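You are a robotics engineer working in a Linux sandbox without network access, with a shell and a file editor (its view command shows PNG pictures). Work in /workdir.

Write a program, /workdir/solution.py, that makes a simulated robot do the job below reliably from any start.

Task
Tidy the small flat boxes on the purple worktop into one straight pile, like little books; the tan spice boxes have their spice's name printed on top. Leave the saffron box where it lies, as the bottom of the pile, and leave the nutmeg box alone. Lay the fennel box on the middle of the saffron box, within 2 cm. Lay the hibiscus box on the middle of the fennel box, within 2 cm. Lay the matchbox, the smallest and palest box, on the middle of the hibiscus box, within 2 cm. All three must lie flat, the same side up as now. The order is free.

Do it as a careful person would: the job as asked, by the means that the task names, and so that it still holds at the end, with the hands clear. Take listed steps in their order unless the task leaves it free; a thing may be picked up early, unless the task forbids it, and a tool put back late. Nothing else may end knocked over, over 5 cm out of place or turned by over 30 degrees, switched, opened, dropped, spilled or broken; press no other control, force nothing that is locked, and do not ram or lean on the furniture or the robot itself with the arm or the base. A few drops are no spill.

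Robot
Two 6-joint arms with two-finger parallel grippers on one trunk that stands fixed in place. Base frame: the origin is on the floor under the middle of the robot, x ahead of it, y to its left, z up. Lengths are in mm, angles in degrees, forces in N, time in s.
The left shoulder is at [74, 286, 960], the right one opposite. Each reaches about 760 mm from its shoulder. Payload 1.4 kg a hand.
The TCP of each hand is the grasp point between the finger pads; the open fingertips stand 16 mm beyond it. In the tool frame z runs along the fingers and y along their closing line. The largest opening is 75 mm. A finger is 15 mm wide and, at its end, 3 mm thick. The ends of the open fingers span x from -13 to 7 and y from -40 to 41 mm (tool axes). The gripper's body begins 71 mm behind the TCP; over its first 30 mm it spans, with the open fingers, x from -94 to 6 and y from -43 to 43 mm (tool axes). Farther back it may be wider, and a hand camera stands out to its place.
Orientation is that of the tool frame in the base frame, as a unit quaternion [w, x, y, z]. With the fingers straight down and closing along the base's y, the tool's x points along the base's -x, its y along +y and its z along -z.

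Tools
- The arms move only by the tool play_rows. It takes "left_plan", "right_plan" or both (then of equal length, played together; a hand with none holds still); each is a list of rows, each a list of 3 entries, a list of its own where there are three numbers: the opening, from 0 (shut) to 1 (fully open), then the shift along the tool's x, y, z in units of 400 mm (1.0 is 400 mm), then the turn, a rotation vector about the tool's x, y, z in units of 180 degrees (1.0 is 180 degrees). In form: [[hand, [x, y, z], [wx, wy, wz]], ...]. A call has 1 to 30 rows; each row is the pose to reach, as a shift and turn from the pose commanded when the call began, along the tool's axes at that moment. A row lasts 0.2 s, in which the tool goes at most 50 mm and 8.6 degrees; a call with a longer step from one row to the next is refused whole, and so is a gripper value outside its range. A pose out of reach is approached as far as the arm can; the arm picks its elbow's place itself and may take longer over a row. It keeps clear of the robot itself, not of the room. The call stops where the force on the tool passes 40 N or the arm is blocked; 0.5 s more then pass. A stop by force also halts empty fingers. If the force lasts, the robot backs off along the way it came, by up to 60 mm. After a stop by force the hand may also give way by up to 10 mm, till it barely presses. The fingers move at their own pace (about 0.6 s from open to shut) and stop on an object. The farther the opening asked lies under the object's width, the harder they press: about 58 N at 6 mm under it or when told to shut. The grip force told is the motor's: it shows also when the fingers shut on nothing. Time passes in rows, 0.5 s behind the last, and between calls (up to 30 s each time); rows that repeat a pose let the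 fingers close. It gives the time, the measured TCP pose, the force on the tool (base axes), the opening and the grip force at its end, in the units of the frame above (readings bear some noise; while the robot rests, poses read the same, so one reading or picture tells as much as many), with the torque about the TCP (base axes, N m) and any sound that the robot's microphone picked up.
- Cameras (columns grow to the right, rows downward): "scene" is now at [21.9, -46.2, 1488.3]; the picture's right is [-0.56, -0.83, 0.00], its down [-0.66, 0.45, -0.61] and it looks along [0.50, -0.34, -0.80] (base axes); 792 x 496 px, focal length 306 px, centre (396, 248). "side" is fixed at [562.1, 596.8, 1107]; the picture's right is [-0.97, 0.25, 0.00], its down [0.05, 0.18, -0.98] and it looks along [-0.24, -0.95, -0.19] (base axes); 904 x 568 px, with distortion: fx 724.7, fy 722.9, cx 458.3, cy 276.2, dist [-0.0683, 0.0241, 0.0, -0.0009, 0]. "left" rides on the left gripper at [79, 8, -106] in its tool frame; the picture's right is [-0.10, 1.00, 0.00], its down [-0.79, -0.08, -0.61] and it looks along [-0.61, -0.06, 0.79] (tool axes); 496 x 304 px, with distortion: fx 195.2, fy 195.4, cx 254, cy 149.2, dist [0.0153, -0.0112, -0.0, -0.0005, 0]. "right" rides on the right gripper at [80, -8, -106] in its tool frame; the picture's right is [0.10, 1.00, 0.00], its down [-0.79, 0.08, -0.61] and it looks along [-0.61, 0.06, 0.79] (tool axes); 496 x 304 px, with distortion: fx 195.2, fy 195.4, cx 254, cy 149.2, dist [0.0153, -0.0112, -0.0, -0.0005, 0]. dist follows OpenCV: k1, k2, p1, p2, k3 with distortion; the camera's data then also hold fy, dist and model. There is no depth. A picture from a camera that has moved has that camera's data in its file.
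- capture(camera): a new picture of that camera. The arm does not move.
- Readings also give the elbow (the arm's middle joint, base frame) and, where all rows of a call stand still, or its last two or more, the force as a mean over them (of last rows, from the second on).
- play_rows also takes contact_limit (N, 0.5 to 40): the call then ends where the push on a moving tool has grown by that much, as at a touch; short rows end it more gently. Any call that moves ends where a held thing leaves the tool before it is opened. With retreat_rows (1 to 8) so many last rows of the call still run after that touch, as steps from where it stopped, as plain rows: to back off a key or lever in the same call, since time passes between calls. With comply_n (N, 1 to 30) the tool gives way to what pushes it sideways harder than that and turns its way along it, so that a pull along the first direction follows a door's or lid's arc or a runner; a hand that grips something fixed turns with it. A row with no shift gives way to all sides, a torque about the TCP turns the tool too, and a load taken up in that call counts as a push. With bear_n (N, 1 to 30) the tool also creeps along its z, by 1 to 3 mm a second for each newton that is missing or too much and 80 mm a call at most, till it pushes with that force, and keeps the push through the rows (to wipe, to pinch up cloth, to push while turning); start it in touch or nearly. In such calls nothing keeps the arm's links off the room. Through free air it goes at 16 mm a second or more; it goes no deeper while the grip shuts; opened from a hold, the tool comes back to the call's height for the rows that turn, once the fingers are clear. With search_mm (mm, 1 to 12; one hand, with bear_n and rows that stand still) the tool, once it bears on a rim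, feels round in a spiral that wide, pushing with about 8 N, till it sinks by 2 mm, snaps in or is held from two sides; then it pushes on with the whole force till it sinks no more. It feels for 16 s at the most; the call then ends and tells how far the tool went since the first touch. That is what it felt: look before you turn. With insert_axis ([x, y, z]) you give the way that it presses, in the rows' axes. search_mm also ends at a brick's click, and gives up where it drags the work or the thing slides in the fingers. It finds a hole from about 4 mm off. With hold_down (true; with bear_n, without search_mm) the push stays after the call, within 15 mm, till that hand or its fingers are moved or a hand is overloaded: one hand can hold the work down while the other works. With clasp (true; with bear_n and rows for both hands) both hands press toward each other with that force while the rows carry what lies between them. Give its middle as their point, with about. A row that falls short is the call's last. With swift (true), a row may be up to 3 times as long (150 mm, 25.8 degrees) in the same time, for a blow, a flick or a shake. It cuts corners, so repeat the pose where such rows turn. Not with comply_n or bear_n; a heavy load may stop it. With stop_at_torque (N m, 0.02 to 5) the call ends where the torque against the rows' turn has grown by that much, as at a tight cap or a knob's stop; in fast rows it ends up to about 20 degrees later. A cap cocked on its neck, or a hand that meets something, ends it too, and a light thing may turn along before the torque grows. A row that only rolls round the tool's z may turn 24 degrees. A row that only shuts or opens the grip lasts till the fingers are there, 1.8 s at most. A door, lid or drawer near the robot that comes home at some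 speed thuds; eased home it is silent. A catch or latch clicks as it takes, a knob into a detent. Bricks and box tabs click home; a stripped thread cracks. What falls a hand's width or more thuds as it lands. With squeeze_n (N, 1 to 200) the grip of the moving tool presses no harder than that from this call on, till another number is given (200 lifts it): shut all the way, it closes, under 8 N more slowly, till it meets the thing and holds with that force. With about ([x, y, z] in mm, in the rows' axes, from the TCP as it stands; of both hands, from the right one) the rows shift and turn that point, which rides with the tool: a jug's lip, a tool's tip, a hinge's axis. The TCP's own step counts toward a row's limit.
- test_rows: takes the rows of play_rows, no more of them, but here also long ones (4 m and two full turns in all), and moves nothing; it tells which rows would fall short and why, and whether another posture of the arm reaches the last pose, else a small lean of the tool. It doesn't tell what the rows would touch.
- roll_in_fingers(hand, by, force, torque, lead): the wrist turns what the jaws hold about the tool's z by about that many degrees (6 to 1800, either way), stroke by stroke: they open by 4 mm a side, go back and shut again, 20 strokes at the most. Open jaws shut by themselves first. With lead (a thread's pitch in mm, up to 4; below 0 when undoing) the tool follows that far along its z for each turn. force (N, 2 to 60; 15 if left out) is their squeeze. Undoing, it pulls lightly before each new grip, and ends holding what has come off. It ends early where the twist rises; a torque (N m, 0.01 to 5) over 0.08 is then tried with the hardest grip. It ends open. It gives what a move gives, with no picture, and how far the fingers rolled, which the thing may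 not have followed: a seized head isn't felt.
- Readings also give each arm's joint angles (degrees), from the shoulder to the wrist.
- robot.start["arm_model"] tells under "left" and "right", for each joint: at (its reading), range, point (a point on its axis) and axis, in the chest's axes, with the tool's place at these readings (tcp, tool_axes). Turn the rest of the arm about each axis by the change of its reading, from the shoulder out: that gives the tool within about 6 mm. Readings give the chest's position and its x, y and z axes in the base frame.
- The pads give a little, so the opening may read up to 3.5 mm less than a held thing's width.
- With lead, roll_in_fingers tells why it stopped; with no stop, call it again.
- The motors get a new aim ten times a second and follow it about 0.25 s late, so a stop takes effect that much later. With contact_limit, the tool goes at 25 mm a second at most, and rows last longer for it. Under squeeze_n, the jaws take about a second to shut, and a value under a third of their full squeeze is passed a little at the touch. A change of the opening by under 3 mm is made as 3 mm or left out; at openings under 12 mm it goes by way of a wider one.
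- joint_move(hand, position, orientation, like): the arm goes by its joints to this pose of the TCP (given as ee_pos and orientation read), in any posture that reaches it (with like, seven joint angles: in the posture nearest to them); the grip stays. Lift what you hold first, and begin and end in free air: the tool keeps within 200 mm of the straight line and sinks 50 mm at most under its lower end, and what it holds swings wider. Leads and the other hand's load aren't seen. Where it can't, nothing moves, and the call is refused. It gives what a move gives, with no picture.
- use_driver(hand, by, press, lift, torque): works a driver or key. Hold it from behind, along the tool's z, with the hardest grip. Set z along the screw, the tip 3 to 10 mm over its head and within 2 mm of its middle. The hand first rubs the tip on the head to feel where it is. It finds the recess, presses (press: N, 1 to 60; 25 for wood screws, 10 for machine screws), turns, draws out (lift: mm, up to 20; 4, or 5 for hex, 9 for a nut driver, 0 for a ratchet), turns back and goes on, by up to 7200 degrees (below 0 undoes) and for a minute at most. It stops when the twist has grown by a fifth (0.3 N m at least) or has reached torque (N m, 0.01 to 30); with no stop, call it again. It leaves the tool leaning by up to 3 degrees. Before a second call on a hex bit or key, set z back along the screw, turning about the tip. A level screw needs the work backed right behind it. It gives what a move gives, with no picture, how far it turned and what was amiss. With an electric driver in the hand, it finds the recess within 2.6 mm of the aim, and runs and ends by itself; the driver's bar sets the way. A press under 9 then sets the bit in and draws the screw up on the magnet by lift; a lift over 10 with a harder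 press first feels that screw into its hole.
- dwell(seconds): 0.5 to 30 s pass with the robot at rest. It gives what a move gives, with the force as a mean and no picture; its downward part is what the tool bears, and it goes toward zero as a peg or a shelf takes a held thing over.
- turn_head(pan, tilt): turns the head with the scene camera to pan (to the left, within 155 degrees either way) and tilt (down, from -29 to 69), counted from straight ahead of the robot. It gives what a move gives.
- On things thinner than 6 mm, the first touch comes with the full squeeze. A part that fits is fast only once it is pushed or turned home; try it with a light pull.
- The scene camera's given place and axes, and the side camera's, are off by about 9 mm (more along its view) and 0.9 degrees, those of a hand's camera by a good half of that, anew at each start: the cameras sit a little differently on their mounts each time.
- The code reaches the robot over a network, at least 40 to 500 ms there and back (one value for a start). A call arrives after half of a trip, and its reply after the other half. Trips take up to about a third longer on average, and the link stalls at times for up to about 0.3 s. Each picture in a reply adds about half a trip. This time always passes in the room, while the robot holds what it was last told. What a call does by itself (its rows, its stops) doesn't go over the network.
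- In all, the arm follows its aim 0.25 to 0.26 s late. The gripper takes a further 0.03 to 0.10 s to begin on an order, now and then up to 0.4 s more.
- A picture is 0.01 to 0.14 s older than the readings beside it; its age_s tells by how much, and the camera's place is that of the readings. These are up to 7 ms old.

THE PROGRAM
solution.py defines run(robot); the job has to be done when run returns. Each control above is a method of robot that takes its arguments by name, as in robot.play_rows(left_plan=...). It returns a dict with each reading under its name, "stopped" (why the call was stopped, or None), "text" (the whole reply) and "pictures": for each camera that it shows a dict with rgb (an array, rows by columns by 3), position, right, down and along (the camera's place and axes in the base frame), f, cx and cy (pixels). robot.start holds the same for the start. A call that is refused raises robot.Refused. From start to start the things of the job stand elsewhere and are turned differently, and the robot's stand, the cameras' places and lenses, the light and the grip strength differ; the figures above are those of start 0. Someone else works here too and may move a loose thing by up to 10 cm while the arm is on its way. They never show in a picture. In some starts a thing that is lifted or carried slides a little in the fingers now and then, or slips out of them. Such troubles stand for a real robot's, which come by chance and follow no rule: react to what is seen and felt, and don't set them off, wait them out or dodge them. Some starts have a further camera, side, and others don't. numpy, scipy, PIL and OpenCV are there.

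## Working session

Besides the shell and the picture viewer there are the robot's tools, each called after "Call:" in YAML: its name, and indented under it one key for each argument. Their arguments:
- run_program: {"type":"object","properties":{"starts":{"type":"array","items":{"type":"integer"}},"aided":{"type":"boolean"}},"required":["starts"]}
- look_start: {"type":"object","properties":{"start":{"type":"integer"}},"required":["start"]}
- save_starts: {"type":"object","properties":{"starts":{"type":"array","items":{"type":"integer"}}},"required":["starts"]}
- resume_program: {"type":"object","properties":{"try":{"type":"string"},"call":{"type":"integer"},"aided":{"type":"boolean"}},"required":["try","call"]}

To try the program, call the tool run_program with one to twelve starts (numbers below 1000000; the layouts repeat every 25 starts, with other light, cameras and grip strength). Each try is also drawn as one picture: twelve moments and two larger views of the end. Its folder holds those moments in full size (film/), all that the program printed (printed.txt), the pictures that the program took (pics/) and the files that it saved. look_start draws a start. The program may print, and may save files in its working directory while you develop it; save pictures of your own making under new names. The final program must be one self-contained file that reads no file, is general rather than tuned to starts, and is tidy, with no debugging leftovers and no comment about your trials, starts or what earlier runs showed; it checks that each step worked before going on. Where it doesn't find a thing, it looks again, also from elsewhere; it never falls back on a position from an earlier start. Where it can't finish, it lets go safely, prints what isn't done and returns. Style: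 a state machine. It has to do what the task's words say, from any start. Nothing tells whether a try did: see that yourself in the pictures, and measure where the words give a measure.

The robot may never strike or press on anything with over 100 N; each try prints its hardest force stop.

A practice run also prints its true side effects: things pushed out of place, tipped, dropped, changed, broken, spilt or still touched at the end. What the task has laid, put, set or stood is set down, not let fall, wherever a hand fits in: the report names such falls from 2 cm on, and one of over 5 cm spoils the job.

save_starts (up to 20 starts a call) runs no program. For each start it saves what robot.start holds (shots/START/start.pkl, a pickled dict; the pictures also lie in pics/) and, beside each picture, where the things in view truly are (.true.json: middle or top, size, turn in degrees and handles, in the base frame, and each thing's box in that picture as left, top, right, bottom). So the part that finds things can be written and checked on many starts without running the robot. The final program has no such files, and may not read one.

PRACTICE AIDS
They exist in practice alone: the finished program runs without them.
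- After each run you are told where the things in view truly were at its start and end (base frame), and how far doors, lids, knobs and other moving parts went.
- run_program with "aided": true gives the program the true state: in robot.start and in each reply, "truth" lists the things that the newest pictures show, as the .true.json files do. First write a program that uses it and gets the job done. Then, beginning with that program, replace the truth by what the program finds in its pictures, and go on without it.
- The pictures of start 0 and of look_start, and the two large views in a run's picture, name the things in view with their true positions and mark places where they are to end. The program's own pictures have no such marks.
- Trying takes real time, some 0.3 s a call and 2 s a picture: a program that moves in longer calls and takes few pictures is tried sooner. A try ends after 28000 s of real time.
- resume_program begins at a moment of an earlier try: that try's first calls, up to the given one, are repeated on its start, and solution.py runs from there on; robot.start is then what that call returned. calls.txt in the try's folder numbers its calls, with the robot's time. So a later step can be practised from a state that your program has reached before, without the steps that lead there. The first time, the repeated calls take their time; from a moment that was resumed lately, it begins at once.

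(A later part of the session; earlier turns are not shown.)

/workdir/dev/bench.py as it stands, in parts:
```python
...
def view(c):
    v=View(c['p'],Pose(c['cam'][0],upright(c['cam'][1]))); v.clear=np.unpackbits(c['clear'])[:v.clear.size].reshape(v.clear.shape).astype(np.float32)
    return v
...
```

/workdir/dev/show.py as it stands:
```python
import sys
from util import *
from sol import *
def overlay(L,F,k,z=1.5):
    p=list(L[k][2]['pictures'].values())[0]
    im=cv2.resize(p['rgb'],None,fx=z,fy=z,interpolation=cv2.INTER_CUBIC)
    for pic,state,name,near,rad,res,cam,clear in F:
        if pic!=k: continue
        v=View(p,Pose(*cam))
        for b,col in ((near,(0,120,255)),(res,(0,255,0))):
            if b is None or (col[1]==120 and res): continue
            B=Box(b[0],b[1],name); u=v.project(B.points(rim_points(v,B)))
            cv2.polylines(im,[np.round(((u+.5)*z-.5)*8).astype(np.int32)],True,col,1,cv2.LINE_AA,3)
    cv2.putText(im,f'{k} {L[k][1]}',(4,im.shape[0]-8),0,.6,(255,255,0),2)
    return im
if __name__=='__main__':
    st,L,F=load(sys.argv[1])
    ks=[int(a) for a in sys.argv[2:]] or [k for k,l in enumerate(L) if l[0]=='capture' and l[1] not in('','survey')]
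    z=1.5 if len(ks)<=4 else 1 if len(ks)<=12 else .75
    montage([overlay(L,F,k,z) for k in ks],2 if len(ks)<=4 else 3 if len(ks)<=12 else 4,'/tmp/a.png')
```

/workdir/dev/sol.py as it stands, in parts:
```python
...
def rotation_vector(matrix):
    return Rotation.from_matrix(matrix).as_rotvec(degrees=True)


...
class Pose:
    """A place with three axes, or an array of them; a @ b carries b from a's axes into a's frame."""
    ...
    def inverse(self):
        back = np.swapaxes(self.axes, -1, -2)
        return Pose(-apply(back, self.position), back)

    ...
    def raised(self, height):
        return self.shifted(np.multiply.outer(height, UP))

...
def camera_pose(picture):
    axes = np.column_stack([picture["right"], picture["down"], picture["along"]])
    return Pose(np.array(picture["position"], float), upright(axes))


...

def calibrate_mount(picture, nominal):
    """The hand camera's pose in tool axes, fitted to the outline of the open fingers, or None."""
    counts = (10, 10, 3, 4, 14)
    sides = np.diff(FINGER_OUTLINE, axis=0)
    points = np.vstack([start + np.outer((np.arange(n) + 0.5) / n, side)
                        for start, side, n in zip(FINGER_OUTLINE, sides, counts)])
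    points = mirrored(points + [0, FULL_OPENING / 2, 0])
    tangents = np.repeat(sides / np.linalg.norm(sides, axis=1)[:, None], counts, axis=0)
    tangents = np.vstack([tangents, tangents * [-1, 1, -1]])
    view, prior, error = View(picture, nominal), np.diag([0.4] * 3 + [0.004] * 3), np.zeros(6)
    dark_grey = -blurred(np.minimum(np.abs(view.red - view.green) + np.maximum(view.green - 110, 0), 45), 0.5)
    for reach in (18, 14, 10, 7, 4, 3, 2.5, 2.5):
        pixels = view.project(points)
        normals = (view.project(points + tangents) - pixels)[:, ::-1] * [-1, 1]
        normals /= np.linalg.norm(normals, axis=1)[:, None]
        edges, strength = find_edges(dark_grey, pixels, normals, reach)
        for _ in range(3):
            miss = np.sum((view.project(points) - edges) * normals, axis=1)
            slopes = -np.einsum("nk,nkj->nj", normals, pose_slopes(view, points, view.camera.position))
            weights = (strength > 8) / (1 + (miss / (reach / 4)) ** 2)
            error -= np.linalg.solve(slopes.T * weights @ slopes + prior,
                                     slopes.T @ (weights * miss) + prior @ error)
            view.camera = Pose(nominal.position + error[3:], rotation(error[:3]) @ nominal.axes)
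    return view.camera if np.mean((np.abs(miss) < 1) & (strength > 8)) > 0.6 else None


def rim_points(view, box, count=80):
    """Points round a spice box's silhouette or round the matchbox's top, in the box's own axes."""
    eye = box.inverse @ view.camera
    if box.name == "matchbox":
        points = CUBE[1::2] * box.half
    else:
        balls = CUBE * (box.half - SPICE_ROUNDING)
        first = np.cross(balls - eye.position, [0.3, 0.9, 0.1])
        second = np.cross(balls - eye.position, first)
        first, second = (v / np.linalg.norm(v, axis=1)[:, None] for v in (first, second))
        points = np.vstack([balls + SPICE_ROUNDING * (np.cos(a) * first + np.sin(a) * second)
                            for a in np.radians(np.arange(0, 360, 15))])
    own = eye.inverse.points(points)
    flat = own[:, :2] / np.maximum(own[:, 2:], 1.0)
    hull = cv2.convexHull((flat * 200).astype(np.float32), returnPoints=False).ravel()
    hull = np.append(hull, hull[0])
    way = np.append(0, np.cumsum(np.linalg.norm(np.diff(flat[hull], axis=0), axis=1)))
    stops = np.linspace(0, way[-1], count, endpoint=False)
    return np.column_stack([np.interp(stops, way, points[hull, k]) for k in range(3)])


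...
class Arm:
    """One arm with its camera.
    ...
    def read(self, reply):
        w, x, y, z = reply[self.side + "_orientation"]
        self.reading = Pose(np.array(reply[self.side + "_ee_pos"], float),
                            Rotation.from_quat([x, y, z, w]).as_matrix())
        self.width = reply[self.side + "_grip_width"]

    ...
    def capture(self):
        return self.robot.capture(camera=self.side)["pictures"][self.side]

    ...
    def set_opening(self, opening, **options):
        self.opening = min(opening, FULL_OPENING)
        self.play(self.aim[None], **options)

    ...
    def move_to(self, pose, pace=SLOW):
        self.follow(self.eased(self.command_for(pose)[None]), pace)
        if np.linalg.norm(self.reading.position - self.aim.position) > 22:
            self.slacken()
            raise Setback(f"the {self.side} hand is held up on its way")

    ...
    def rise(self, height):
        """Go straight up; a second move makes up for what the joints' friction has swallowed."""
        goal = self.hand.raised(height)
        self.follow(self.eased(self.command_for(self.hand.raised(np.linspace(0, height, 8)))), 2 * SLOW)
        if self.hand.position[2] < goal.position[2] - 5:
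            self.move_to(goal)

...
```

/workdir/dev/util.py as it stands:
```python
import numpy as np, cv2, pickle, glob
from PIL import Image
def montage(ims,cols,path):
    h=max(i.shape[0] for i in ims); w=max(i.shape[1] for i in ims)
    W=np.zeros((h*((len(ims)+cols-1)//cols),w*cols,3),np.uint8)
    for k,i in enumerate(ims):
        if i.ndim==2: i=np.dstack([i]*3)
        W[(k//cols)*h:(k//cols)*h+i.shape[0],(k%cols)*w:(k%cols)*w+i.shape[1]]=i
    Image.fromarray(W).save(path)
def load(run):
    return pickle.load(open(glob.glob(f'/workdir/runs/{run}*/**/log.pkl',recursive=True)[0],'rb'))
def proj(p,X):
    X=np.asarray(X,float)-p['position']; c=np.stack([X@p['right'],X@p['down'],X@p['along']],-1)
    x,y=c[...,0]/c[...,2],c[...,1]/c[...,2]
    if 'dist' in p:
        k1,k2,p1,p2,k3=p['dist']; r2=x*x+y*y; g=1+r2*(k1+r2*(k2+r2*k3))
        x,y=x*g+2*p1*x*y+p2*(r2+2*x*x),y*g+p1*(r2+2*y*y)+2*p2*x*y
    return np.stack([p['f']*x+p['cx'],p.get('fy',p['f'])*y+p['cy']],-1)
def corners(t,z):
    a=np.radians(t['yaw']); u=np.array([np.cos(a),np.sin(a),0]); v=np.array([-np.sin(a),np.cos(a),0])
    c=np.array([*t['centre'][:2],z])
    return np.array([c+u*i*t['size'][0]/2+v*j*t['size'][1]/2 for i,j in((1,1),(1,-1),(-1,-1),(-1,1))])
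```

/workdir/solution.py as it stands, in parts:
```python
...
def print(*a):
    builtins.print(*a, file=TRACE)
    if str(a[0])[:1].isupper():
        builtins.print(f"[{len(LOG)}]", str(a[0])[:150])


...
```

```bash
cd /workdir; f=runs/011_start0/trace.txt; grep -B9 -A7 "left the tool;" $f | grep -v "^      corr" | cut -c1-200 | sed 's/stopped in row.*/STOP/' | head -90
```

```text
      find fenn pic 11 score 0.97 rim 1.00 in tool [15.7  0.2 33.6] vs expected [ 1.2 -1.1 -0.5] yaw -0.0 tilt 0.1
     13 t20 r n 5 hand [ 609.9 -325.4  848.6] [-74.8  34.9   2.3] lag [-1.   2.  -5.2] [-0.2  0.8 -0.1] m [14.2 84.8] w 74.9 F [7.9, 1.4, 0.5] 
      find fenn pic 13 score 0.91 rim 0.97 in tool [ 4.1  0.3 16.9] vs expected [ 2.7 -0.2 -0.7] yaw 0.1 tilt 0.1
     15 t22 r n 2 hand [ 607.7 -321.9  846.3] [-74.7  34.9   1.8] lag [-1.1  1.  -3.9] [-0.   0.3  0.1] m [19.6 84.2] w 74.9 F [6.0, 0.8, 0.6] 
      TRUTH fennel box [606.0, -332.0, 833.0] -> [603.0, -336.0, 833.0] yaw -83.0 tilt 0
     16 t24 r n 1 hand [ 607.5 -321.3  847.2] [-74.6  35.    1.8] lag [-1.3  1.6 -3. ] [-0.1  0.3  0.2] m [19.6 84.2] w 61.4 F [-1.0, 0.3, 1.3] 
== lift t=23.9
     17 t27 r n 3 hand [ 610.3 -322.1  884.8] [-74.7  35.1   2.5] lag [0. 0. 0.] [0. 0. 0.] m [11.2 84.2] w 32.3 F [8.7, 1.3, 1.6] STOP
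LIFT: the right arm was stopped: STOP
== recover t=26.8
     18 t28 r n 1 hand [ 609.9 -321.1  882.3] [-74.6  35.1   2.3] lag [-0.4  1.  -2.5] [-0.   0.2  0.1] m [10.3 84.4] w 17.2 F [13.1, 2.4, 1.4] 
     19 t29 r n 1 hand [ 609.2 -322.2  880.7] [-74.7  35.    2.1] lag [-1.1 -0.1 -4.1] [ 0.   0.4 -0.1] m [10.3 84.4] w 29.0 F [3.5, 0.2, -0.5] 
     20 t31 r n 6 hand [ 605.  -323.3  937.4] [-74.7  35.6   4.3] lag [ 0.7 -0.8 -1.7] [-0.1  0.1  0. ] m [ 4.2 84.4] w 29.0 F [5.4, 0.8, 3.2] 
     21 t32 r n 1 hand [ 603.3 -323.1  937.2] [-74.8  35.5   4. ] lag [-1.  -0.6 -1.9] [-0.1  0.4 -0.1] m [ 4.2 84.4] w 74.9 F [-4.8, -0.4, -1.1] 
== survey t=31.6
     22 t35 r n16 hand [ 252.4 -441.4 1001. ] [-30.2   0.3  -0. ] lag [ 1.4 -2.  -0.9] [-0.2  0.2 -0.3] m [ 7.  86.1] w 74.9 F [4.7, -2.6, 2.3] 
--
     39 t57 r n 1 hand [ 609.4 -320.3  844.2] [108.5 -30.    0.5] lag [-0.1  0.  -2.6] [-0.   0.2  0.1] m [25.6 40.1] w 74.9 F [5.6, 2.4, 0.2] 
      TRUTH fennel box [607.0, -332.0, 833.0] -> [605.0, -334.0, 833.0] yaw -75.0 tilt 0
     40 t59 r n 1 hand [ 608.4 -321.1  843.6] [108.4 -30.1   0.7] lag [-1.1 -0.8 -3.2] [-0.1  0.4 -0. ] m [25.6 40.1] w 59.4 F [-5.7, -1.2, -0.1] 
== lift t=58.7
     41 t60 r n 3 hand [ 605.2 -322.6  864.3] [108.3 -29.9   1.8] lag [ -4.3  -2.3 -12.5] [-0.3  1.5 -0.2] m [19.6 40.1] w 59.4 F [7.9, 2.5, -1.3] 
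     42 t61 r n 2 hand [ 610.2 -320.4  878.7] [108.4 -30.    0.2] lag [-2.5 -1.6 -7.4] [-0.1  1.1 -0.2] m [18.3 40. ] w 59.4 F [3.0, 0.9, -0.9] 
      find fenn pic 42 score 0.98 rim 0.72 in tool [ 3.4  0.5 14.2] vs expected [ 1.4 -1.7  0. ] yaw 3.5 tilt 0.3
== carry t=61.0
     44 t67 r n24 hand [ 515.2 -337.2  904.9] [-5.1 -1.2  1. ] lag [ 2.3  0.6 -6. ] [-0.3  0.   0.5] m [ 4.2 40. ] w 58.7 F [13.8, -0.7, 2.0] 
     45 t70 r n24 hand [ 528.3 -338.5  915.4] [-26.2  -1.7  10.1] lag [0. 0. 0.] [0. 0. 0.] m [ 4.  39.9] w 29.7 F [0.7, -0.2, 0.1] STOP
CARRY: the right arm was stopped: STOP
== recover t=70.2
     46 t71 r n 1 hand [ 527.  -337.6  915.6] [-26.2  -2.   10. ] lag [-1.3  0.9  0.2] [0.1 0.3 0.1] m [  8.1 201.6] w 17.2 F [-8.6, 1.1, -1.3] 
     47 t74 r n 1 hand [ 527.7 -338.   916.2] [-26.1  -1.8  10.1] lag [-0.6  0.5  0.8] [0.  0.1 0.1] m [  8.1 201.6] w 29.0 F [-5.4, 2.1, -2.2] 
     48 t74 r n 2 hand [ 524.5 -338.4  926.5] [-26.1  -1.2  10.2] lag [-0.1 -0.5 -7.7] [0.1 0.8 0.1] m [  4.9 201.6] w 29.0 F [7.7, -1.2, 0.0] 
     49 t76 r n 2 hand [ 527.2 -337.4  934.6] [-25.8   0.1  10.7] lag [ 3.1 -0.5 -8.1] [-0.   0.1  0.1] m [  4.5 201.5] w 29.0 F [-7.8, 1.5, -4.2] 
     50 t77 r n 1 hand [ 527.6 -338.1  931.9] [-25.9  -0.   10.6] lag [  3.5  -1.2 -10.8] [-0.   0.2  0. ] m [  4.5 201.5] w 74.9 F [-0.8, 1.3, -1.4] 
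== survey t=77.1
--
      find matc pic 119 score 0.94 rim 0.99 in tool [-2.5 -0.8 20.3] vs expected [-0.2  0.  -0.4] yaw -0.1 tilt 0.4
    121 t181 r n 1 hand [ 440.  -158.1  847. ] [-14.8  30.2   0.3] lag [-1.3  0.6  7.2] [0.5 0.2 0.1] m [141.8 163.7] w 50.8 F [0.8, 0.5, 2.1] 
      find matc pic 121 score 0.94 rim 0.99 in tool [-3.1 -0.6 19.1] vs expected [ 0.3 -0.   0.3] yaw -0.1 tilt 0.1
    123 t182 r n 2 hand [ 435.1 -160.   845.7] [-14.8  29.4  -0.3] lag [-3.9 -2.  -2.3] [-0.4  0.9 -0.1] m [138.  163.3] w 50.8 F [4.2, 1.7, -2.2] 
      TRUTH matchbox [448.0, -164.0, 832.0] -> [448.0, -167.0, 832.0] yaw -13.0 tilt 0
    124 t184 r n 1 hand [ 435.  -159.6  846.5] [-14.8  29.3  -0.3] lag [-4.  -1.6 -1.5] [-0.4  1.  -0.1] m [138.  163.3] w 35.6 F [3.2, -0.1, 0.6] 
== lift t=184.4
    125 t186 r n 3 hand [ 434.9 -160.8  874. ] [-14.9  28.9  -0.5] lag [0. 0. 0.] [0. 0. 0.] m [124.9 163.3] w 17.8 F [3.3, 1.5, 0.3] STOP
LIFT: the right arm was stopped: STOP
== recover t=186.4
    126 t187 r n 1 hand [ 434.7 -160.1  873.9] [-14.9  28.9  -0.5] lag [-0.2  0.7 -0.1] [0. 0. 0.] m [122.7 163.2] w 0.0 F [1.5, 0.4, -0.2] 
    127 t189 r n 7 hand [ 432.1 -160.1  927.5] [-14.8  28.2  -1.1] lag [-2.8  0.7 -7.6] [-0.4  0.9 -0. ] m [ 95.9 163.2] w 0.0 F [-0.5, -1.4, -3.3] 
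    128 t190 r n 2 hand [ 435.3 -159.7  934.5] [-15.   28.8  -0.6] lag [-2.2  1.1 -8.1] [-0.4  1.  -0.2] m [ 95.3 163.4] w 0.0 F [-0.8, 0.5, -2.2] 
    129 t192 r n 1 hand [ 435.7 -160.3  936. ] [-14.9  29.1  -0.5] lag [-1.8  0.5 -6.6] [-0.4  0.8 -0. ] m [ 95.3 163.6] w 74.9 F [3.0, 1.9, -0.5] 
== survey t=191.5
    130 t195 r n15 hand [ 253.1 -441.  1005.1] [-30.    0.1   0.4] lag [ 1.3 -0.5 -1.5] [-0.1  0.5 -0. ] m [ 20.2 164.4] w 74.9 F [1.4, 0.2, -0.8] 
--
    141 t211 r n 1 hand [ 444.6 -172.4  848.5] [-101.   -30.    -0.7] lag [ 0.7  0.4 -0.8] [-0.1 -0.1 -0. ] m [114.7  26.6] w 68.0 F [5.4, -0.6, -0.1] 
      TRUTH matchbox [445.0, -167.0, 832.0] -> [442.0, -166.0, 832.0] yaw -13.0 tilt 0
    142 t213 r n 1 hand [ 444.2 -172.8  847.7] [-101.2  -29.9   -0.8] lag [ 0.3 -0.  -1.6] [-0.1  0.  -0.2] m [114.7  26.6] w 52.5 F [2.4, -1.3, 1.0] 
== lift t=212.9
    143 t214 r n 3 hand [ 441.7 -172.8  870.7] [-101.1  -29.8   -1.7] lag [-2.2 -0.  -8.6] [-0.   0.8 -0.1] m [102.3  26.6] w 52.5 F [-0.2, -0.8, -2.7] 
    144 t215 r n 2 hand [ 443.5 -172.4  878.5] [-101.   -29.9   -1.2] lag [-2.9  0.4 -7.8] [0.1 1.2 0. ] m [101.3  26.4] w 52.5 F [-0.1, -1.2, -2.6] 
      find matc pic 144 score 0.91 rim 0.86 in tool [ 0.9  0.2 18. ] vs expected [-1.9  0.3  0.6] yaw 1.3 tilt 2.0
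== carry t=215.1
    146 t218 r n11 hand [ 502.9 -159.7  926.4] [-97.6 -30.4   1.3] lag [0. 0. 0.] [0. 0. 0.] m [20.1 26.4] w 25.1 F [-2.3, 0.5, -1.0] STOP
CARRY: the right arm was stopped: STOP
== recover t=218.5
    147 t219 r n 1 hand [ 502.8 -159.3  926.4] [-97.6 -30.4   1.3] lag [-0.1  0.4  0. ] [0. 0. 0.] m [72.5 31.4] w 13.9 F [-2.4, 0.8, 0.2] 
    148 t220 r n 1 hand [ 502.7 -159.4  926.4] [-97.6 -30.4   1.3] lag [-0.2  0.3  0. ] [0. 0. 0.] m [72.5 31.4] w 25.7 F [-2.4, -0.7, -0.1] 
    149 t221 r n 1 hand [ 503.2 -160.1  931.7] [-97.7 -30.3   1. ] lag [ 0.3 -0.4 -3.3] [-0.1  0.3 -0.1] m [69.  31.4] w 25.7 F [5.8, 1.1, 0.5] 
    150 t222 r n 1 hand [ 503.1 -159.8  931.5] [-97.5 -30.2   0.9] lag [ 0.2 -0.1 -3.5] [-0.1  0.4  0. ] m [69.  31.4] w 74.9 F [0.6, -0.2, -0.7] 
== survey t=222.2
    151 t226 r n17 hand [ 251.1 -438.4 1004.2] [-30.3   0.    0.4] lag [1.3 1.5 0.7] [ 0.2  0.2 -0.3] m [ 5.8 33.4] w 74.9 F [3.6, -1.4, 1.9] 
```

```bash
cd /workdir; grep -B24 -A1 "^GRIP" runs/011_start5/trace.txt | cut -c1-200; echo; grep -B22 -A1 "^GRIP" runs/011_start11/trace.txt | cut -c1-200; echo; grep -B6 -A16 "^APPROACH" runs/011_start10/trace.txt | cut -c1-200
```

```text
== grip t=118.0
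     71 t121 r n 1 hand [ 447.3 -175.5  907.5] [41.5 20.4  0.3] lag [ 0.3 -1.9  2.6] [-0.3 -0.2 -0.2] m [ 78.3 181.9] w 68.0 F [-3.9, -1.3, -0.5] 
     72 t122 r n 3 hand [ 459.5 -174.2  886.1] [41.7 20.5  0. ] lag [1.9 0.4 7.1] [ 0.1 -0.5 -0.1] m [ 80.3 180.7] w 68.0 F [-0.7, 0.5, 2.5] 
     73 t124 r n 5 hand [ 456.6 -175.4  863.7] [41.5 20.3 -0.1] lag [0.6 1.6 6.1] [ 0.2 -0.9 -0.1] m [ 86.8 180.5] w 68.0 F [0.0, 1.4, 1.8] 
      find matc pic 73 score 0.91 rim 1.00 in tool [ 3.6 -2.1 32.6] vs expected [-0.7  1.   0.2] yaw -0.4 tilt 0.4
      corr [8.9 1.6 5.1] [ 2.  -3.3 -3.8] hand [ 456.8 -174.6  863.9] [41.8 19.9  0. ] mount [-0.8  5.2  2.3]
     75 t124 r n 1 hand [ 457.2 -175.8  862.4] [41.9 19.7  0. ] lag [-0.3  1.8  4.1] [ 0.  -0.6  0.1] m [ 93.4 180.4] w 68.0 F [-2.7, -0.5, -0.5] 
      find matc pic 75 score 0.91 rim 1.00 in tool [ 2.1 -0.7 31.8] vs expected [ 0.1 -0.2 -0.2] yaw 0.2 tilt 0.2
      corr [8.8 1.5 5.4] [ 1.8 -3.3 -4. ] hand [ 457.  -176.3  862.7] [41.7 19.6 -0. ] mount [-0.8  5.2  2.3]
     77 t126 r n 4 hand [ 459.8 -176.   848.9] [41.7 19.7 -0.1] lag [1.4 2.  6.3] [-0.2 -0.4  0.1] m [ 94.5 180.4] w 68.0 F [0.5, 1.4, 1.1] 
      find matc pic 77 score 0.91 rim 1.00 in tool [-0.7  1.1 18.3] vs expected [0.1 0.  0.1] yaw 0.1 tilt 0.1
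      corr [8.9 1.5 5.2] [ 1.7 -3.2 -4.1] hand [ 459.5 -176.3  849. ] [41.4 19.5 -0.1] mount [-0.8  5.2  2.3]
     79 t127 r n 1 hand [ 458.1 -177.2  844.3] [41.4 19.8  0.3] lag [1.2 1.  4.2] [-0.1 -0.1 -0.2] m [103.  180.1] w 68.0 F [-1.6, 0.6, 1.5] 
      find matc pic 79 score 0.90 rim 0.99 in tool [-4.4  1.1 14.8] vs expected [-0.1 -0.2 -0.4] yaw 0.0 tilt 0.1
      corr [8.8 1.4 5.7] [ 1.7 -3.1 -4.1] hand [ 457.9 -177.9  844.5] [41.2 19.6  0.3] mount [-0.8  5.2  2.3]
     81 t128 r n 1 hand [ 457.8 -176.3  844.4] [41.7 19.9  0.2] lag [1.  0.7 1.6] [-0.2  0.2 -0.2] m [103.4 179.8] w 68.0 F [0.8, 0.6, 0.1] 
      find matc pic 81 score 0.91 rim 0.99 in tool [-4.2  1.2 14.3] vs expected [ 1.3 -0.3  0.4] yaw 0.2 tilt 0.1
      corr [9.5 0.3 5.2] [ 1.6 -3.  -4.3] hand [ 458.1 -177.8  844.1] [41.3 19.7  0.2] mount [-0.8  5.2  2.3]
     83 t129 r n 1 hand [ 458.3 -176.8  843.7] [41.6 19.9  0. ] lag [ 1.   0.  -1.2] [-0.3  0.4 -0.4] m [103.6 179.6] w 68.0 F [2.2, -0.2, 0.3] 
      find matc pic 83 score 0.91 rim 1.00 in tool [-4.4  1.2 14.3] vs expected [ 0.5 -0.6 -0.3] yaw 0.0 tilt 0.1
      corr [ 9.4 -0.5  5.5] [ 1.7 -2.9 -4.4] hand [ 458.  -177.9  843.9] [41.4 19.9  0.2] mount [-0.8  5.2  2.3]
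     85 t130 r n 1 hand [ 457.8 -176.8  844.1] [41.7 20.1  0.1] lag [ 0.7 -0.6 -3.8] [-0.2  0.4 -0.4] m [102.9 179.7] w 68.0 F [3.9, 0.7, -1.0] 
      find matc pic 85 score 0.91 rim 0.99 in tool [-4.1  0.3 14.1] vs expected [0.1 0.  0.3] yaw 0.4 tilt 0.4
      corr [ 9.4 -0.4  5.2] [ 1.5 -3.2 -4.7] hand [ 457.6 -176.9  843.9] [41.2 20.  -0.2] mount [-0.8  5.2  2.3]
GRIP: the fingers do not get round the matchbox
== recover t=130.2

     86 t130 l n22 hand [387.2 109.3 906.7] [-73.5  20.4   0.2] lag [1.4 0.9 4.5] [-0.2 -0.4  0.5] m [ 17.4 149.5] w 74.7 F [-1.4, 0.3, 1.2] 
      find matc pic 86 score 0.97 rim 1.00 in tool [29.3 -0.6 59.7] vs expected [-12.7  -1.2   8.8] yaw -0.3 tilt 3.0
      corr [11.9 -5.9 -9.1] [-1.9 -2.6  1.8] hand [388.5  97.8 898.2] [-73.3  21.7   3. ] mount [  6.1   1.3 -21.9]
  PLAN matchbox left cost 1.2 w 36.0 pick [388.3 108.8 846.7] [-73.8  20.    0. ] in box [-5.5  0.  14.7] [-0. 20.  0.] -> hibiscus box [496.3  50.3 880. ] -14
== grip t=130.3
     88 t134 l n 1 hand [388.5  97.8 897.7] [-73.3  21.4   3. ] lag [1.3 0.9 4.3] [-0.  -0.4  0.4] m [ 83.5 149.5] w 53.6 F [0.6, -0.1, 1.0] 
     89 t136 l n 2 hand [387.7 107.3 881.4] [-74.   20.1   0.2] lag [ 0.6 -0.6  4.1] [-0.1 -0.7  0.1] m [ 81.4 145.4] w 50.5 F [-1.9, 1.3, 1.4] 
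     90 t137 l n 4 hand [388.7 108.5 864.9] [-73.9  20.    0.1] lag [ 1.  -0.9  4.3] [-0.1 -0.7 -0. ] m [ 82.3 145.4] w 50.5 F [0.9, -1.2, 1.9] 
      find matc pic 90 score 0.96 rim 1.00 in tool [ 7.2  1.9 32.7] vs expected [-0.9  2.1  0. ] yaw 0.4 tilt 0.7
      corr [ 9.9 -7.6 -9.1] [-1.5 -3.1  1.4] hand [386.6 107.1 865.2] [-74.3  19.8   0.5] mount [  6.1   1.3 -21.9]
     92 t138 l n 1 hand [386.8 109.4 862.8] [-73.9  19.5  -0. ] lag [-0.6 -0.1  2.7] [ 0.2 -0.5 -0.2] m [ 87.4 145.5] w 50.5 F [-1.8, -0.1, 1.3] 
      find matc pic 92 score 0.96 rim 1.00 in tool [ 4.1  1.3 31.4] vs expected [ 0.2 -0.2  0.1] yaw -0.1 tilt 0.2
      corr [10.1 -7.4 -9.1] [-1.4 -2.9  1.5] hand [386.8 109.6 863. ] [-73.8  19.4  -0.1] mount [  6.1   1.3 -21.9]
     94 t140 l n 4 hand [390.3 108.1 848.7] [-73.6  20.2  -0.1] lag [ 1.2 -0.8  4.9] [-0.1 -0.5  0. ] m [ 88.6 145.5] w 50.5 F [-1.0, -0.2, 2.0] 
      find matc pic 94 score 0.96 rim 1.00 in tool [ 1.8 -1.7 18. ] vs expected [ 0.3  0.1 -0.4] yaw -0.0 tilt 0.2
      corr [10.  -7.2 -8.8] [-1.2 -3.   1.5] hand [390.2 108.4 849.5] [-73.6  20.2  -0. ] mount [  6.1   1.3 -21.9]
     96 t142 l n 1 hand [388.9 108.8 845.7] [-73.6  20.1   0.1] lag [ 1.8 -0.8  4.4] [-0.3 -0.6  0.1] m [ 96.5 145.4] w 50.5 F [0.1, -1.2, 1.7] 
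      find matc pic 96 score 0.95 rim 1.00 in tool [-0.3 -0.8 15.6] vs expected [ 0.4 -0.4 -0.8] yaw -0.0 tilt 0.2
      corr [10.2 -6.7 -8. ] [-1.3 -2.9  1.5] hand [389.  109.3 846.6] [-73.7  20.3  -0.1] mount [  6.1   1.3 -21.9]
     98 t143 l n 2 hand [388.7 109.2 846.6] [-73.6  20.1  -0.1] lag [-0.3 -0.1 -1. ] [0.2 0.1 0.1] m [ 95.8 145.4] w 50.5 F [0.1, 0.4, 0.3] 
      TRUTH matchbox [382.0, 100.0, 832.0] -> [368.0, 94.0, 832.0] yaw -69.0 tilt 0
     99 t147 l n 1 hand [389.8 108.7 847.2] [-73.7  20.2   0.2] lag [ 0.8 -0.6 -0.4] [ 0.2 -0.3 -0.1] m [ 95.8 145.4] w 0.9 F [0.8, -0.3, 0.0] 
GRIP: the fingers have not closed on the matchbox
== recover t=147.1

== approach t=130.0
      TRUTH matchbox [428.0, -292.0, 832.0] -> [438.0, -232.0, 832.0] yaw 163.0 tilt 0
     78 t139 r n23 hand [ 425.7 -298.8  906.8] [72.6 29.3 -1.2] lag [ 0.4 -1.9  4.7] [-0.5 -0.5 -0.3] m [21.2 80.2] w 74.8 F [-0.7, -0.5, 1.7] 
      TRUTH matchbox [438.0, -232.0, 832.0] -> [440.0, -224.0, 832.0] yaw 163.0 tilt 0
      find matc pic 78 score 0.94 rim 1.00 in tool [-31.9   8.7 109.1] vs expected [  6.3 -71.2  -5.1] yaw 0.9 tilt 1.0
      corr [-11.3 -63.2  -0.2] [0.2 1.9 0.2] hand [ 407.7 -369.9  910.7] [71.6 30.  -1.9] mount [-1.7 -3.4  0.4]
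APPROACH: the matchbox is not where it was seen
== recover t=138.9
     80 t141 r n 1 hand [ 407.9 -368.9  910.9] [71.7 30.  -1.9] lag [ 0.3 -1.8  4.6] [-0.5 -0.5 -0.3] m [76.8 80.2] w 74.8 F [0.9, 0.9, 2.0] 
     81 t142 r n 3 hand [ 405.2 -368.8  924.2] [71.7 29.7 -0.4] lag [-2.4 -1.7 -6.2] [-0.3  1.  -0.3] m [66.1 80.2] w 74.8 F [-3.1, 0.7, -3.7] 
     82 t144 r n 3 hand [ 408.7 -368.8  935.3] [71.7 30.  -1.9] lag [-1.6 -1.6 -5.9] [-0.3  1.  -0.3] m [65.1 80.2] w 74.8 F [0.4, 0.6, -2.3] 
     83 t145 r n 1 hand [ 408.8 -368.8  935.4] [71.7 30.  -1.9] lag [-1.5 -1.6 -5.8] [-0.3  1.  -0.3] m [65.1 80.3] w 74.8 F [-0.2, 0.2, -1.6] 
== survey t=145.0
     84 t150 r n21 hand [ 251.7 -436.2 1003.9] [-29.1   0.7   1. ] lag [ 0.2  2.2 -1.9] [ 0.2 -0.2  0.6] m [19.4 81.2] w 74.8 F [-1.8, 1.3, -1.5] 
   fennel box [ 594.8 -107.6  849. ] -90.3 False
   hibiscus box [ 594.9 -107.6  865. ] -92.6 0.84
   matchbox [ 440.4 -220.5  832. ] 163.4 0.91
   nutmeg box [ 699.1 -140.7  833. ] -91.0 0.91
   saffron box [ 594.8 -105.   833. ] 91.0 False
== choose t=151.5
  overhang 3.7 offset [-0.  0.] true [1. 0.] support moved [0.2 0.1]
The hibiscus box lies 0 mm from the middle of the fennel box.
  PLAN matchbox right cost 5.2 w 53.0 pick [ 437.3 -230.8  846.5] [73.4 30.   0. ] in box [ 0.  10.7 14.5] [-90.  30.   0.] -> hibiscus box [ 594.9 -107.6  880. ] -93
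```

```bash
cd /workdir/dev; sed -n '120,127p' ../runs/011_start0/calls.txt | cut -c1-250; cat > exp_grip.py <<'E'

def run(robot):
    np.set_printoptions(precision=1, suppress=True, linewidth=200)
    arm = Arm(robot, "right")
    NAME = "matchbox"
    def truth(tag):
        r = robot.capture(camera="right")
        t = [t for t in r["truth"] if t["name"] == NAME]
        if t:
            t = t[0]
            print(tag, "box", t["centre"], t["yaw"], t["tilt"], "in tool", (arm.reading.inverse @ Pose(np.array(t["centre"]), np.eye(3))).position, "w", arm.width, "z", arm.reading.position[2])
        return t
    arm.opening = 51
    truth("start")
    home = arm.reading
    for dz, sq in ((0, 20), (0, 20), (2, 20), (2, 8), (-2, 20), (-3, 20), (0, 40), (3.5, 20)):
        try:
            goal = home.raised(dz)
            for _ in range(6):
                if abs(arm.reading.position[2] - goal.position[2]) < 0.6: break
                arm.move_to(goal)
            truth(f"--- dz {dz} sq {sq} open")
            arm.set_opening(0.0, squeeze_n=sq)
            truth("shut")
            arm.rise(8); truth("up8")
            arm.rise(20); truth("up28")
            robot.dwell(seconds=3); truth("dwell")
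            arm.move_to(goal.raised(2)); arm.move_to(goal)
        except Setback as e:
            print("SLIP", e)
            truth("after")
        arm.set_opening(51)
        arm.move_to(home.raised(8))
E
cat sol.py exp_grip.py > ../solution.py
```

```text
120 179.9 s capture
121 180.9 s play_rows
122 181.0 s capture
123 182.2 s play_rows
124 184.4 s play_rows
125 186.4 s play_rows
126 187.2 s play_rows
127 189.2 s play_rows
```

Call:
resume_program:
  try: "011_start0"
  call: 123
  aided: true

```text
start 0: the program ran to its end; ended at 316 s after 142 calls; force stops 0; side effects: none; picture: runs/012_start0/film.png
truly, at the start (base frame, mm): fennel box middle [606.0, -332.0, 833.0], turned -90.0 degrees; saffron box middle [576.0, -67.0, 833.0], turned -2.0 degrees; hibiscus box middle [463.0, -3.0, 833.0], turned -90.0 degrees; matchbox middle [448.0, -164.0, 832.0], turned -15.0 degrees; nutmeg box middle [690.0, -92.0, 833.0], turned -90.0 degrees
truly, at the end (base frame, mm): fennel box middle [575.0, -70.0, 849.0], turned 178.0 degrees; saffron box middle [576.0, -67.0, 833.0], turned -2.0 degrees; hibiscus box middle [576.0, -75.0, 865.0], turned 178.0 degrees; matchbox middle [458.0, -169.0, 832.0], turned -15.0 degrees; nutmeg box middle [690.0, -92.0, 833.0], turned -90.0 degrees; oven knob middle [372.0, 718.0, 734.0], turned to 0.0 degrees (shut 0.0, open 210.0); middle corner cupboard door middle [424.0, -82.0, 415.0], turned to 0.0 degrees (shut 0.0, open 100.0)
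truly, parts that move: middle corner cupboard door turns from 0 (shut) to 100 (open) degrees: 0 at the start, 0 to 0 on the way, 0 at the end; oven knob turns from 0 (shut) to 210 (open) degrees: 0 at the start, 0 to 0 on the way, 0 at the end
 -0.7 26.8] w 51.5 z 850.2
shut box [451.0, -169.0, 832.0] -16.0 0 in tool [-9.4 -4.6 27.5] w 35.3 z 850.3
up8 box [451.0, -169.0, 839.0] -16.0 1 in tool [-9.2 -4.8 28. ] w 35.3 z 857.9
up28 box [452.0, -169.0, 860.0] -16.0 0 in tool [-9.5 -4.1 27.6] w 35.3 z 878.4
dwell box [452.0, -169.0, 860.0] -16.0 0 in tool [-9.5 -4.1 27.6] w 35.3 z 878.4
--- dz 2 sq 8 open box [454.0, -167.0, 832.0] -15.0 0 in tool [-10.7  -3.2  28.9] w 51.2 z 850.9
shut box [454.0, -168.0, 832.0] -15.0 0 in tool [-11.3  -4.1  29.2] w 35.6 z 850.9
up8 box [453.0, -169.0, 837.0] -15.0 1 in tool [-11.9  -5.3  30.4] w 35.6 z 856.8
up28 box [453.0, -168.0, 858.0] -15.0 1 in tool [-11.   -3.3  29. ] w 35.6 z 877.0
dwell box [453.0, -168.0, 858.0] -15.0 1 in tool [-11.   -3.3  29. ] w 35.6 z 877.0
--- dz -2 sq 20 open box [455.0, -168.0, 832.0] -15.0 0 in tool [-13.   -4.   25.5] w 50.5 z 846.7
shut box [456.0, -167.0, 832.0] -15.0 0 in tool [-13.3  -4.4  25.5] w 35.6 z 846.5
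up8 box [452.0, -169.0, 834.0] -15.0 2 in tool [-11.9  -4.3  25.5] w 35.3 z 849.6
up28 box [453.0, -169.0, 854.0] -15.0 1 in tool [-12.3  -4.   26. ] w 35.3 z 869.8
dwell box [453.0, -169.0, 855.0] -15.0 1 in tool [-12.8  -4.   25.1] w 35.3 z 869.8
--- dz -3 sq 20 open box [455.0, -168.0, 832.0] -14.0 0 in tool [-11.9  -5.1  25. ] w 51.5 z 846.7
shut box [455.0, -168.0, 832.0] -15.0 0 in tool [-12.2  -5.9  25.3] w 35.6 z 846.8
up8 box [450.0, -170.0, 833.0] -14.0 2 in tool [-11.6  -5.8  25.7] w 35.6 z 848.8
up28 box [449.0, -170.0, 853.0] -14.0 2 in tool [-11.7  -5.2  25.6] w 35.6 z 868.7
dwell box [449.0, -170.0, 853.0] -14.0 2 in tool [-11.7  -5.2  25.6] w 35.6 z 868.7
--- dz 0 sq 40 open box [453.0, -167.0, 832.0] -14.0 0 in tool [-12.9  -3.1  26.2] w 50.5 z 847.4
shut box [453.0, -170.0, 832.0] -14.0 0 in tool [-13.4  -5.8  26.4] w 35.3 z 847.3
up8 box [453.0, -169.0, 840.0] -14.0 0 in tool [-12.9  -4.9  26.4] w 35.3 z 855.6
up28 box [454.0, -169.0, 859.0] -14.0 0 in tool [-12.2  -3.9  26.1] w 35.3 z 874.6
dwell box [454.0, -169.0, 859.0] -14.0 0 in tool [-12.2  -3.9  26.1] w 35.3 z 874.6
--- dz 3.5 sq 20 open box [456.0, -167.0, 832.0] -14.0 0 in tool [-11.   -1.4  31.6] w 51.2 z 852.9
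shut box [457.0, -169.0, 832.0] -15.0 0 in tool [-12.3  -3.   32.1] w 35.0 z 852.7
up8 box [456.0, -169.0, 840.0] -15.0 0 in tool [-11.5  -3.5  31.7] w 35.0 z 860.8
up28 box [457.0, -169.0, 860.0] -15.0 0 in tool [-11.4  -3.3  31.8] w 35.0 z 880.9
dwell box [457.0, -169.0, 860.0] -15.0 0 in tool [-11.4  -3.3  31.8] w 35.0 z 880.9
```

```bash
cd /workdir; head -16 $(find runs/012_start0 -name printed.txt) | cut -c1-200; grep -n "left the tool;" -B3 -A6 $(find runs/007_start4 runs/008_start4 runs/009_start6 -name printed.txt) | grep -E "left the tool|TRUTH|find" | cut -c1-230 | head -30
```

```text
start box [448.0, -164.0, 832.0] -15.0 0 in tool [-5.8 -2.5 23.2] w 50.8 z 848.6
--- dz 0 sq 20 open box [448.0, -164.0, 832.0] -15.0 0 in tool [-5.8 -2.5 23.2] w 50.8 z 848.6
shut box [448.0, -167.0, 832.0] -14.0 0 in tool [-6.6 -5.8 23.7] w 35.6 z 848.5
up8 box [444.0, -168.0, 832.0] -15.0 0 in tool [-3.3 -5.  27.7] w 36.3 z 853.8
up28 box [444.0, -168.0, 853.0] -15.0 0 in tool [-2.9 -4.2 26.4] w 35.3 z 873.9
dwell box [444.0, -168.0, 853.0] -15.0 0 in tool [-2.9 -4.2 26.4] w 35.3 z 873.9
--- dz 0 sq 20 open box [450.0, -165.0, 832.0] -15.0 0 in tool [-8.2 -3.5 23.6] w 51.2 z 847.7
shut box [450.0, -165.0, 832.0] -15.0 0 in tool [-6.9 -4.7 23.6] w 35.3 z 848.3
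up8 box [450.0, -165.0, 838.0] -15.0 0 in tool [-6.7 -4.8 24.5] w 35.3 z 855.2
up28 box [451.0, -164.0, 856.0] -15.0 4 in tool [-5.3 -3.4 25.6] w 35.3 z 874.9
dwell box [451.0, -164.0, 857.0] -15.0 4 in tool [-5.8 -3.4 24.8] w 35.3 z 874.9
--- dz 2 sq 20 open box [451.0, -165.0, 832.0] -15.0 0 in tool [-8.6 -0.7 26.8] w 51.5 z 850.2
shut box [451.0, -169.0, 832.0] -16.0 0 in tool [-9.4 -4.6 27.5] w 35.3 z 850.3
up8 box [451.0, -169.0, 839.0] -16.0 1 in tool [-9.2 -4.8 28. ] w 35.3 z 857.9
up28 box [452.0, -169.0, 860.0] -16.0 0 in tool [-9.5 -4.1 27.6] w 35.3 z 878.4
dwell box [452.0, -169.0, 860.0] -16.0 0 in tool [-9.5 -4.1 27.6] w 35.3 z 878.4
runs/007_start4/printed.txt-138-      find hibi pic 79 score 0.90 in tool [-1.7  0.3 12.6] vs expected [-1.7 -1.7 -0.1] yaw -1.0 tilt 0.0
runs/007_start4/printed.txt:140:     81 t111 r n 8 hand [566.2 -54.2 907.9] [108.5  25.7 -12.9] lag [0. 0. 0.] [0. 0. 0.] m [ 4.7 72.1] w 32.4 F [-10.9, -3.4, -3.3] stopped in row 8 (right hand): the held thing left the tool; the 
runs/007_start4/printed.txt:141:CARRY: the right arm was stopped: stopped in row 8 (right hand): the held thing left the tool; the commanded pose is now the measured one
runs/008_start4/printed.txt:578:    323 t427 r n 3 hand [501.8 -13.8 865.4] [86.8 24.3  1.1] lag [0. 0. 0.] [0. 0. 0.] m [ 24.3 133.4] w 44.9 F [-4.4, -2.5, -1.2] stopped in row 3 (right hand): the held thing left the tool; the co
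runs/008_start4/printed.txt:579:LIFT: the right arm was stopped: stopped in row 3 (right hand): the held thing left the tool; the commanded pose is now the measured one
runs/009_start6/printed.txt:13:[220] CARRY: the right arm was stopped: stopped in row 8 (right hand): the held thing left the tool; the commanded pose is now the measured one
```

```bash
cd /workdir/dev; cat > t_x.py <<'E'
import glob,os,sys
from util import *
import sol
from sol import *
np.set_printoptions(precision=1,suppress=True,linewidth=200)
src=open('sol.py').read(); a=src.index('def calibrate_mount'); b=src.index('def rim_points')
exec(src[a:b].replace('return view.camera if np.mean((np.abs(miss) < 1) & (strength > 8)) > 0.6 else None','return view.camera, np.mean((np.abs(miss) < 1) & (strength > 8))'))
ims=[]
for d in sorted(glob.glob('../runs/01[01]*'))+sorted(glob.glob('../runs/009*')):
    run=os.path.basename(d); st,L,F=load(run)
    nom={}; res={'left':[],'right':[]}; first=None
    for k,l in enumerate(L):
        if l[0]!='capture' or l[3]['camera']=='scene': continue
        s=l[3]['camera']; p=l[2]['pictures'][s]
        if s not in nom:
            w,x,y,z=st[s+'_orientation']; R=Pose(np.array(st[s+'_ee_pos']),Rotation.from_quat([x,y,z,w]).as_matrix()); nom[s]=R.inverse@camera_pose(p)
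        elif l[1]!='approach': continue
        m,q=calibrate_mount(p,nom[s]); res[s].append((k,q,m.position-nom[s].position,rotation_vector(m.axes@nom[s].axes.T)))
    for s in res:
        if len(res[s])<2: continue
        P=np.array([r[2] for r in res[s]]); med=np.median(P,axis=0)
        print(run,s[0],med,' '.join(f'{r[0]}:{r[1]:.2f}/{np.linalg.norm(r[2]-med):.1f}' for r in res[s]))
E
python3 t_x.py; python3 show.py 011_start11 86
```

```text
010_start0 r [-5.  -0.9  1.6] 1:1.00/0.7 7:0.70/0.3 39:0.73/1.6 71:0.94/0.7 111:0.54/0.4 142:0.85/1.2
010_start1 l [-7.6 -5.  -1.2] 0:0.96/0.6 7:0.93/0.5 36:0.96/1.1 65:0.80/0.3
010_start2 l [ 5.5 -0.1 -6. ] 0:0.99/1.8 7:0.95/1.4 37:0.96/1.9 67:1.00/1.2
010_start3 r [-5.3  4.7  8.8] 1:0.93/1.0 6:1.00/0.5 47:0.76/1.5 79:0.98/0.4
010_start4 r [4.6 2.  0.5] 1:0.96/1.5 7:0.98/0.6 36:0.85/0.6 69:0.98/1.1 71:0.88/2.2
010_start5 r [-1.1  5.9  2.7] 1:1.00/0.2 7:1.00/0.8 39:0.93/1.8 73:0.88/0.3 117:0.99/0.7 146:1.00/0.5 149:0.80/0.6 183:0.98/0.5
011_start0 r [-4.9 -0.7  1.5] 1:1.00/0.9 7:0.68/0.1 25:0.99/0.7 54:0.82/1.0 84:0.68/0.2 113:0.66/0.4 133:0.73/1.8 154:0.91/0.8 189:0.84/0.4
011_start10 r [-1.2 -2.5  0.7] 1:1.00/0.6 7:0.98/0.7 42:0.95/0.6 78:0.79/1.1 87:0.95/0.9
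011_start11 l [ 4.4  2.2 -7.4] 0:0.99/1.8 41:0.73/0.0 86:0.61/14.7
011_start11 r [-3.9 -0.3  6.2] 1:1.00/0.8 6:0.82/0.7 107:0.93/1.5
011_start5 r [-1.   6.   2.7] 1:1.00/0.1 7:1.00/0.5 38:0.88/1.0 69:0.93/0.9 93:0.93/0.3
011_start6 l [10.9  6.9 -4.1] 0:1.00/0.5 37:0.89/0.5
011_start6 r [ 1.4 -3.1 -5.1] 1:1.00/1.8 6:0.77/1.1 67:0.73/2.9
011_start7 l [ 4.6 -2.4 -0.7] 0:1.00/0.5 38:0.90/0.5
011_start7 r [-0.9  1.9 -2.2] 1:0.91/0.8 6:0.83/0.1 68:1.00/1.1
011_start8 l [-10.   -3.7  12.2] 0:0.99/0.7 41:0.88/1.0 71:0.93/0.1 100:0.93/0.1
011_start8 r [-0.5  3.5  4.1] 1:1.00/1.0 7:1.00/1.0
011_start9 l [-1.3  1.4  6.3] 0:1.00/1.9 42:0.50/1.4 72:0.56/0.1
011_start9 r [ 7.6 -3.1 -2. ] 1:0.94/0.7 6:0.78/0.7
009_start1 l [-7.9 -4.7 -1.3] 0:0.96/0.8 7:0.93/1.0 37:0.96/0.6 69:0.77/0.3 106:0.82/1.1 151:0.84/1.0 194:0.76/0.5 210:0.90/0.7 212:0.84/1.7 247:0.90/0.4 249:0.94/0.6 278:0.94/0.5 311:0.89/0.7 313:0.80/3.0 350:0.87/0.6 393:0.85/0.9 395:0.91/0.3 422:0.84/0.3 471:0.85/0.6 527:0.84/0.7 577:0.88/1.1 579:0.95/0.7 625:0.88/0.4 653:0.95/1.0
009_start10 r [-1.2 -1.8  0.7] 1:1.00/0.8 7:0.98/0.5 43:0.91/0.4 72:0.89/0.8
009_start14 l [-2.7 -2.   1.5] 0:1.00/0.6 37:0.67/0.6 79:0.90/0.1
009_start14 r [-1.9 -2.   4.3] 1:0.93/0.1 6:0.87/0.9 8:0.99/0.2 46:0.66/1.0 110:0.94/1.5 122:0.88/0.7
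009_start4 r [4.3 1.5 0.5] 1:0.96/1.1 7:0.99/0.6 38:0.89/0.5 74:1.00/1.1 76:0.88/2.1
009_start6 l [10.8  6.9 -4.5] 0:1.00/0.7 78:0.83/0.9 195:1.00/0.1 249:0.95/0.4 258:0.84/0.2 261:0.98/0.3 279:0.87/0.9
009_start6 r [ 1.4 -1.3 -5.3] 1:1.00/0.2 6:0.76/0.7 19:1.00/0.4 49:0.72/2.1 112:0.72/3.9 143:0.99/0.9 187:0.80/1.7 203:0.91/1.2 205:0.78/1.1 228:0.79/0.6 236:0.93/2.0
009_start8 l [-9.8 -3.5 12.4] 0:0.99/0.5 40:0.90/0.9 70:0.89/1.3 99:0.91/0.9
009_start8 r [-0.5  3.5  4. ] 1:1.00/1.0 7:1.00/1.0
```

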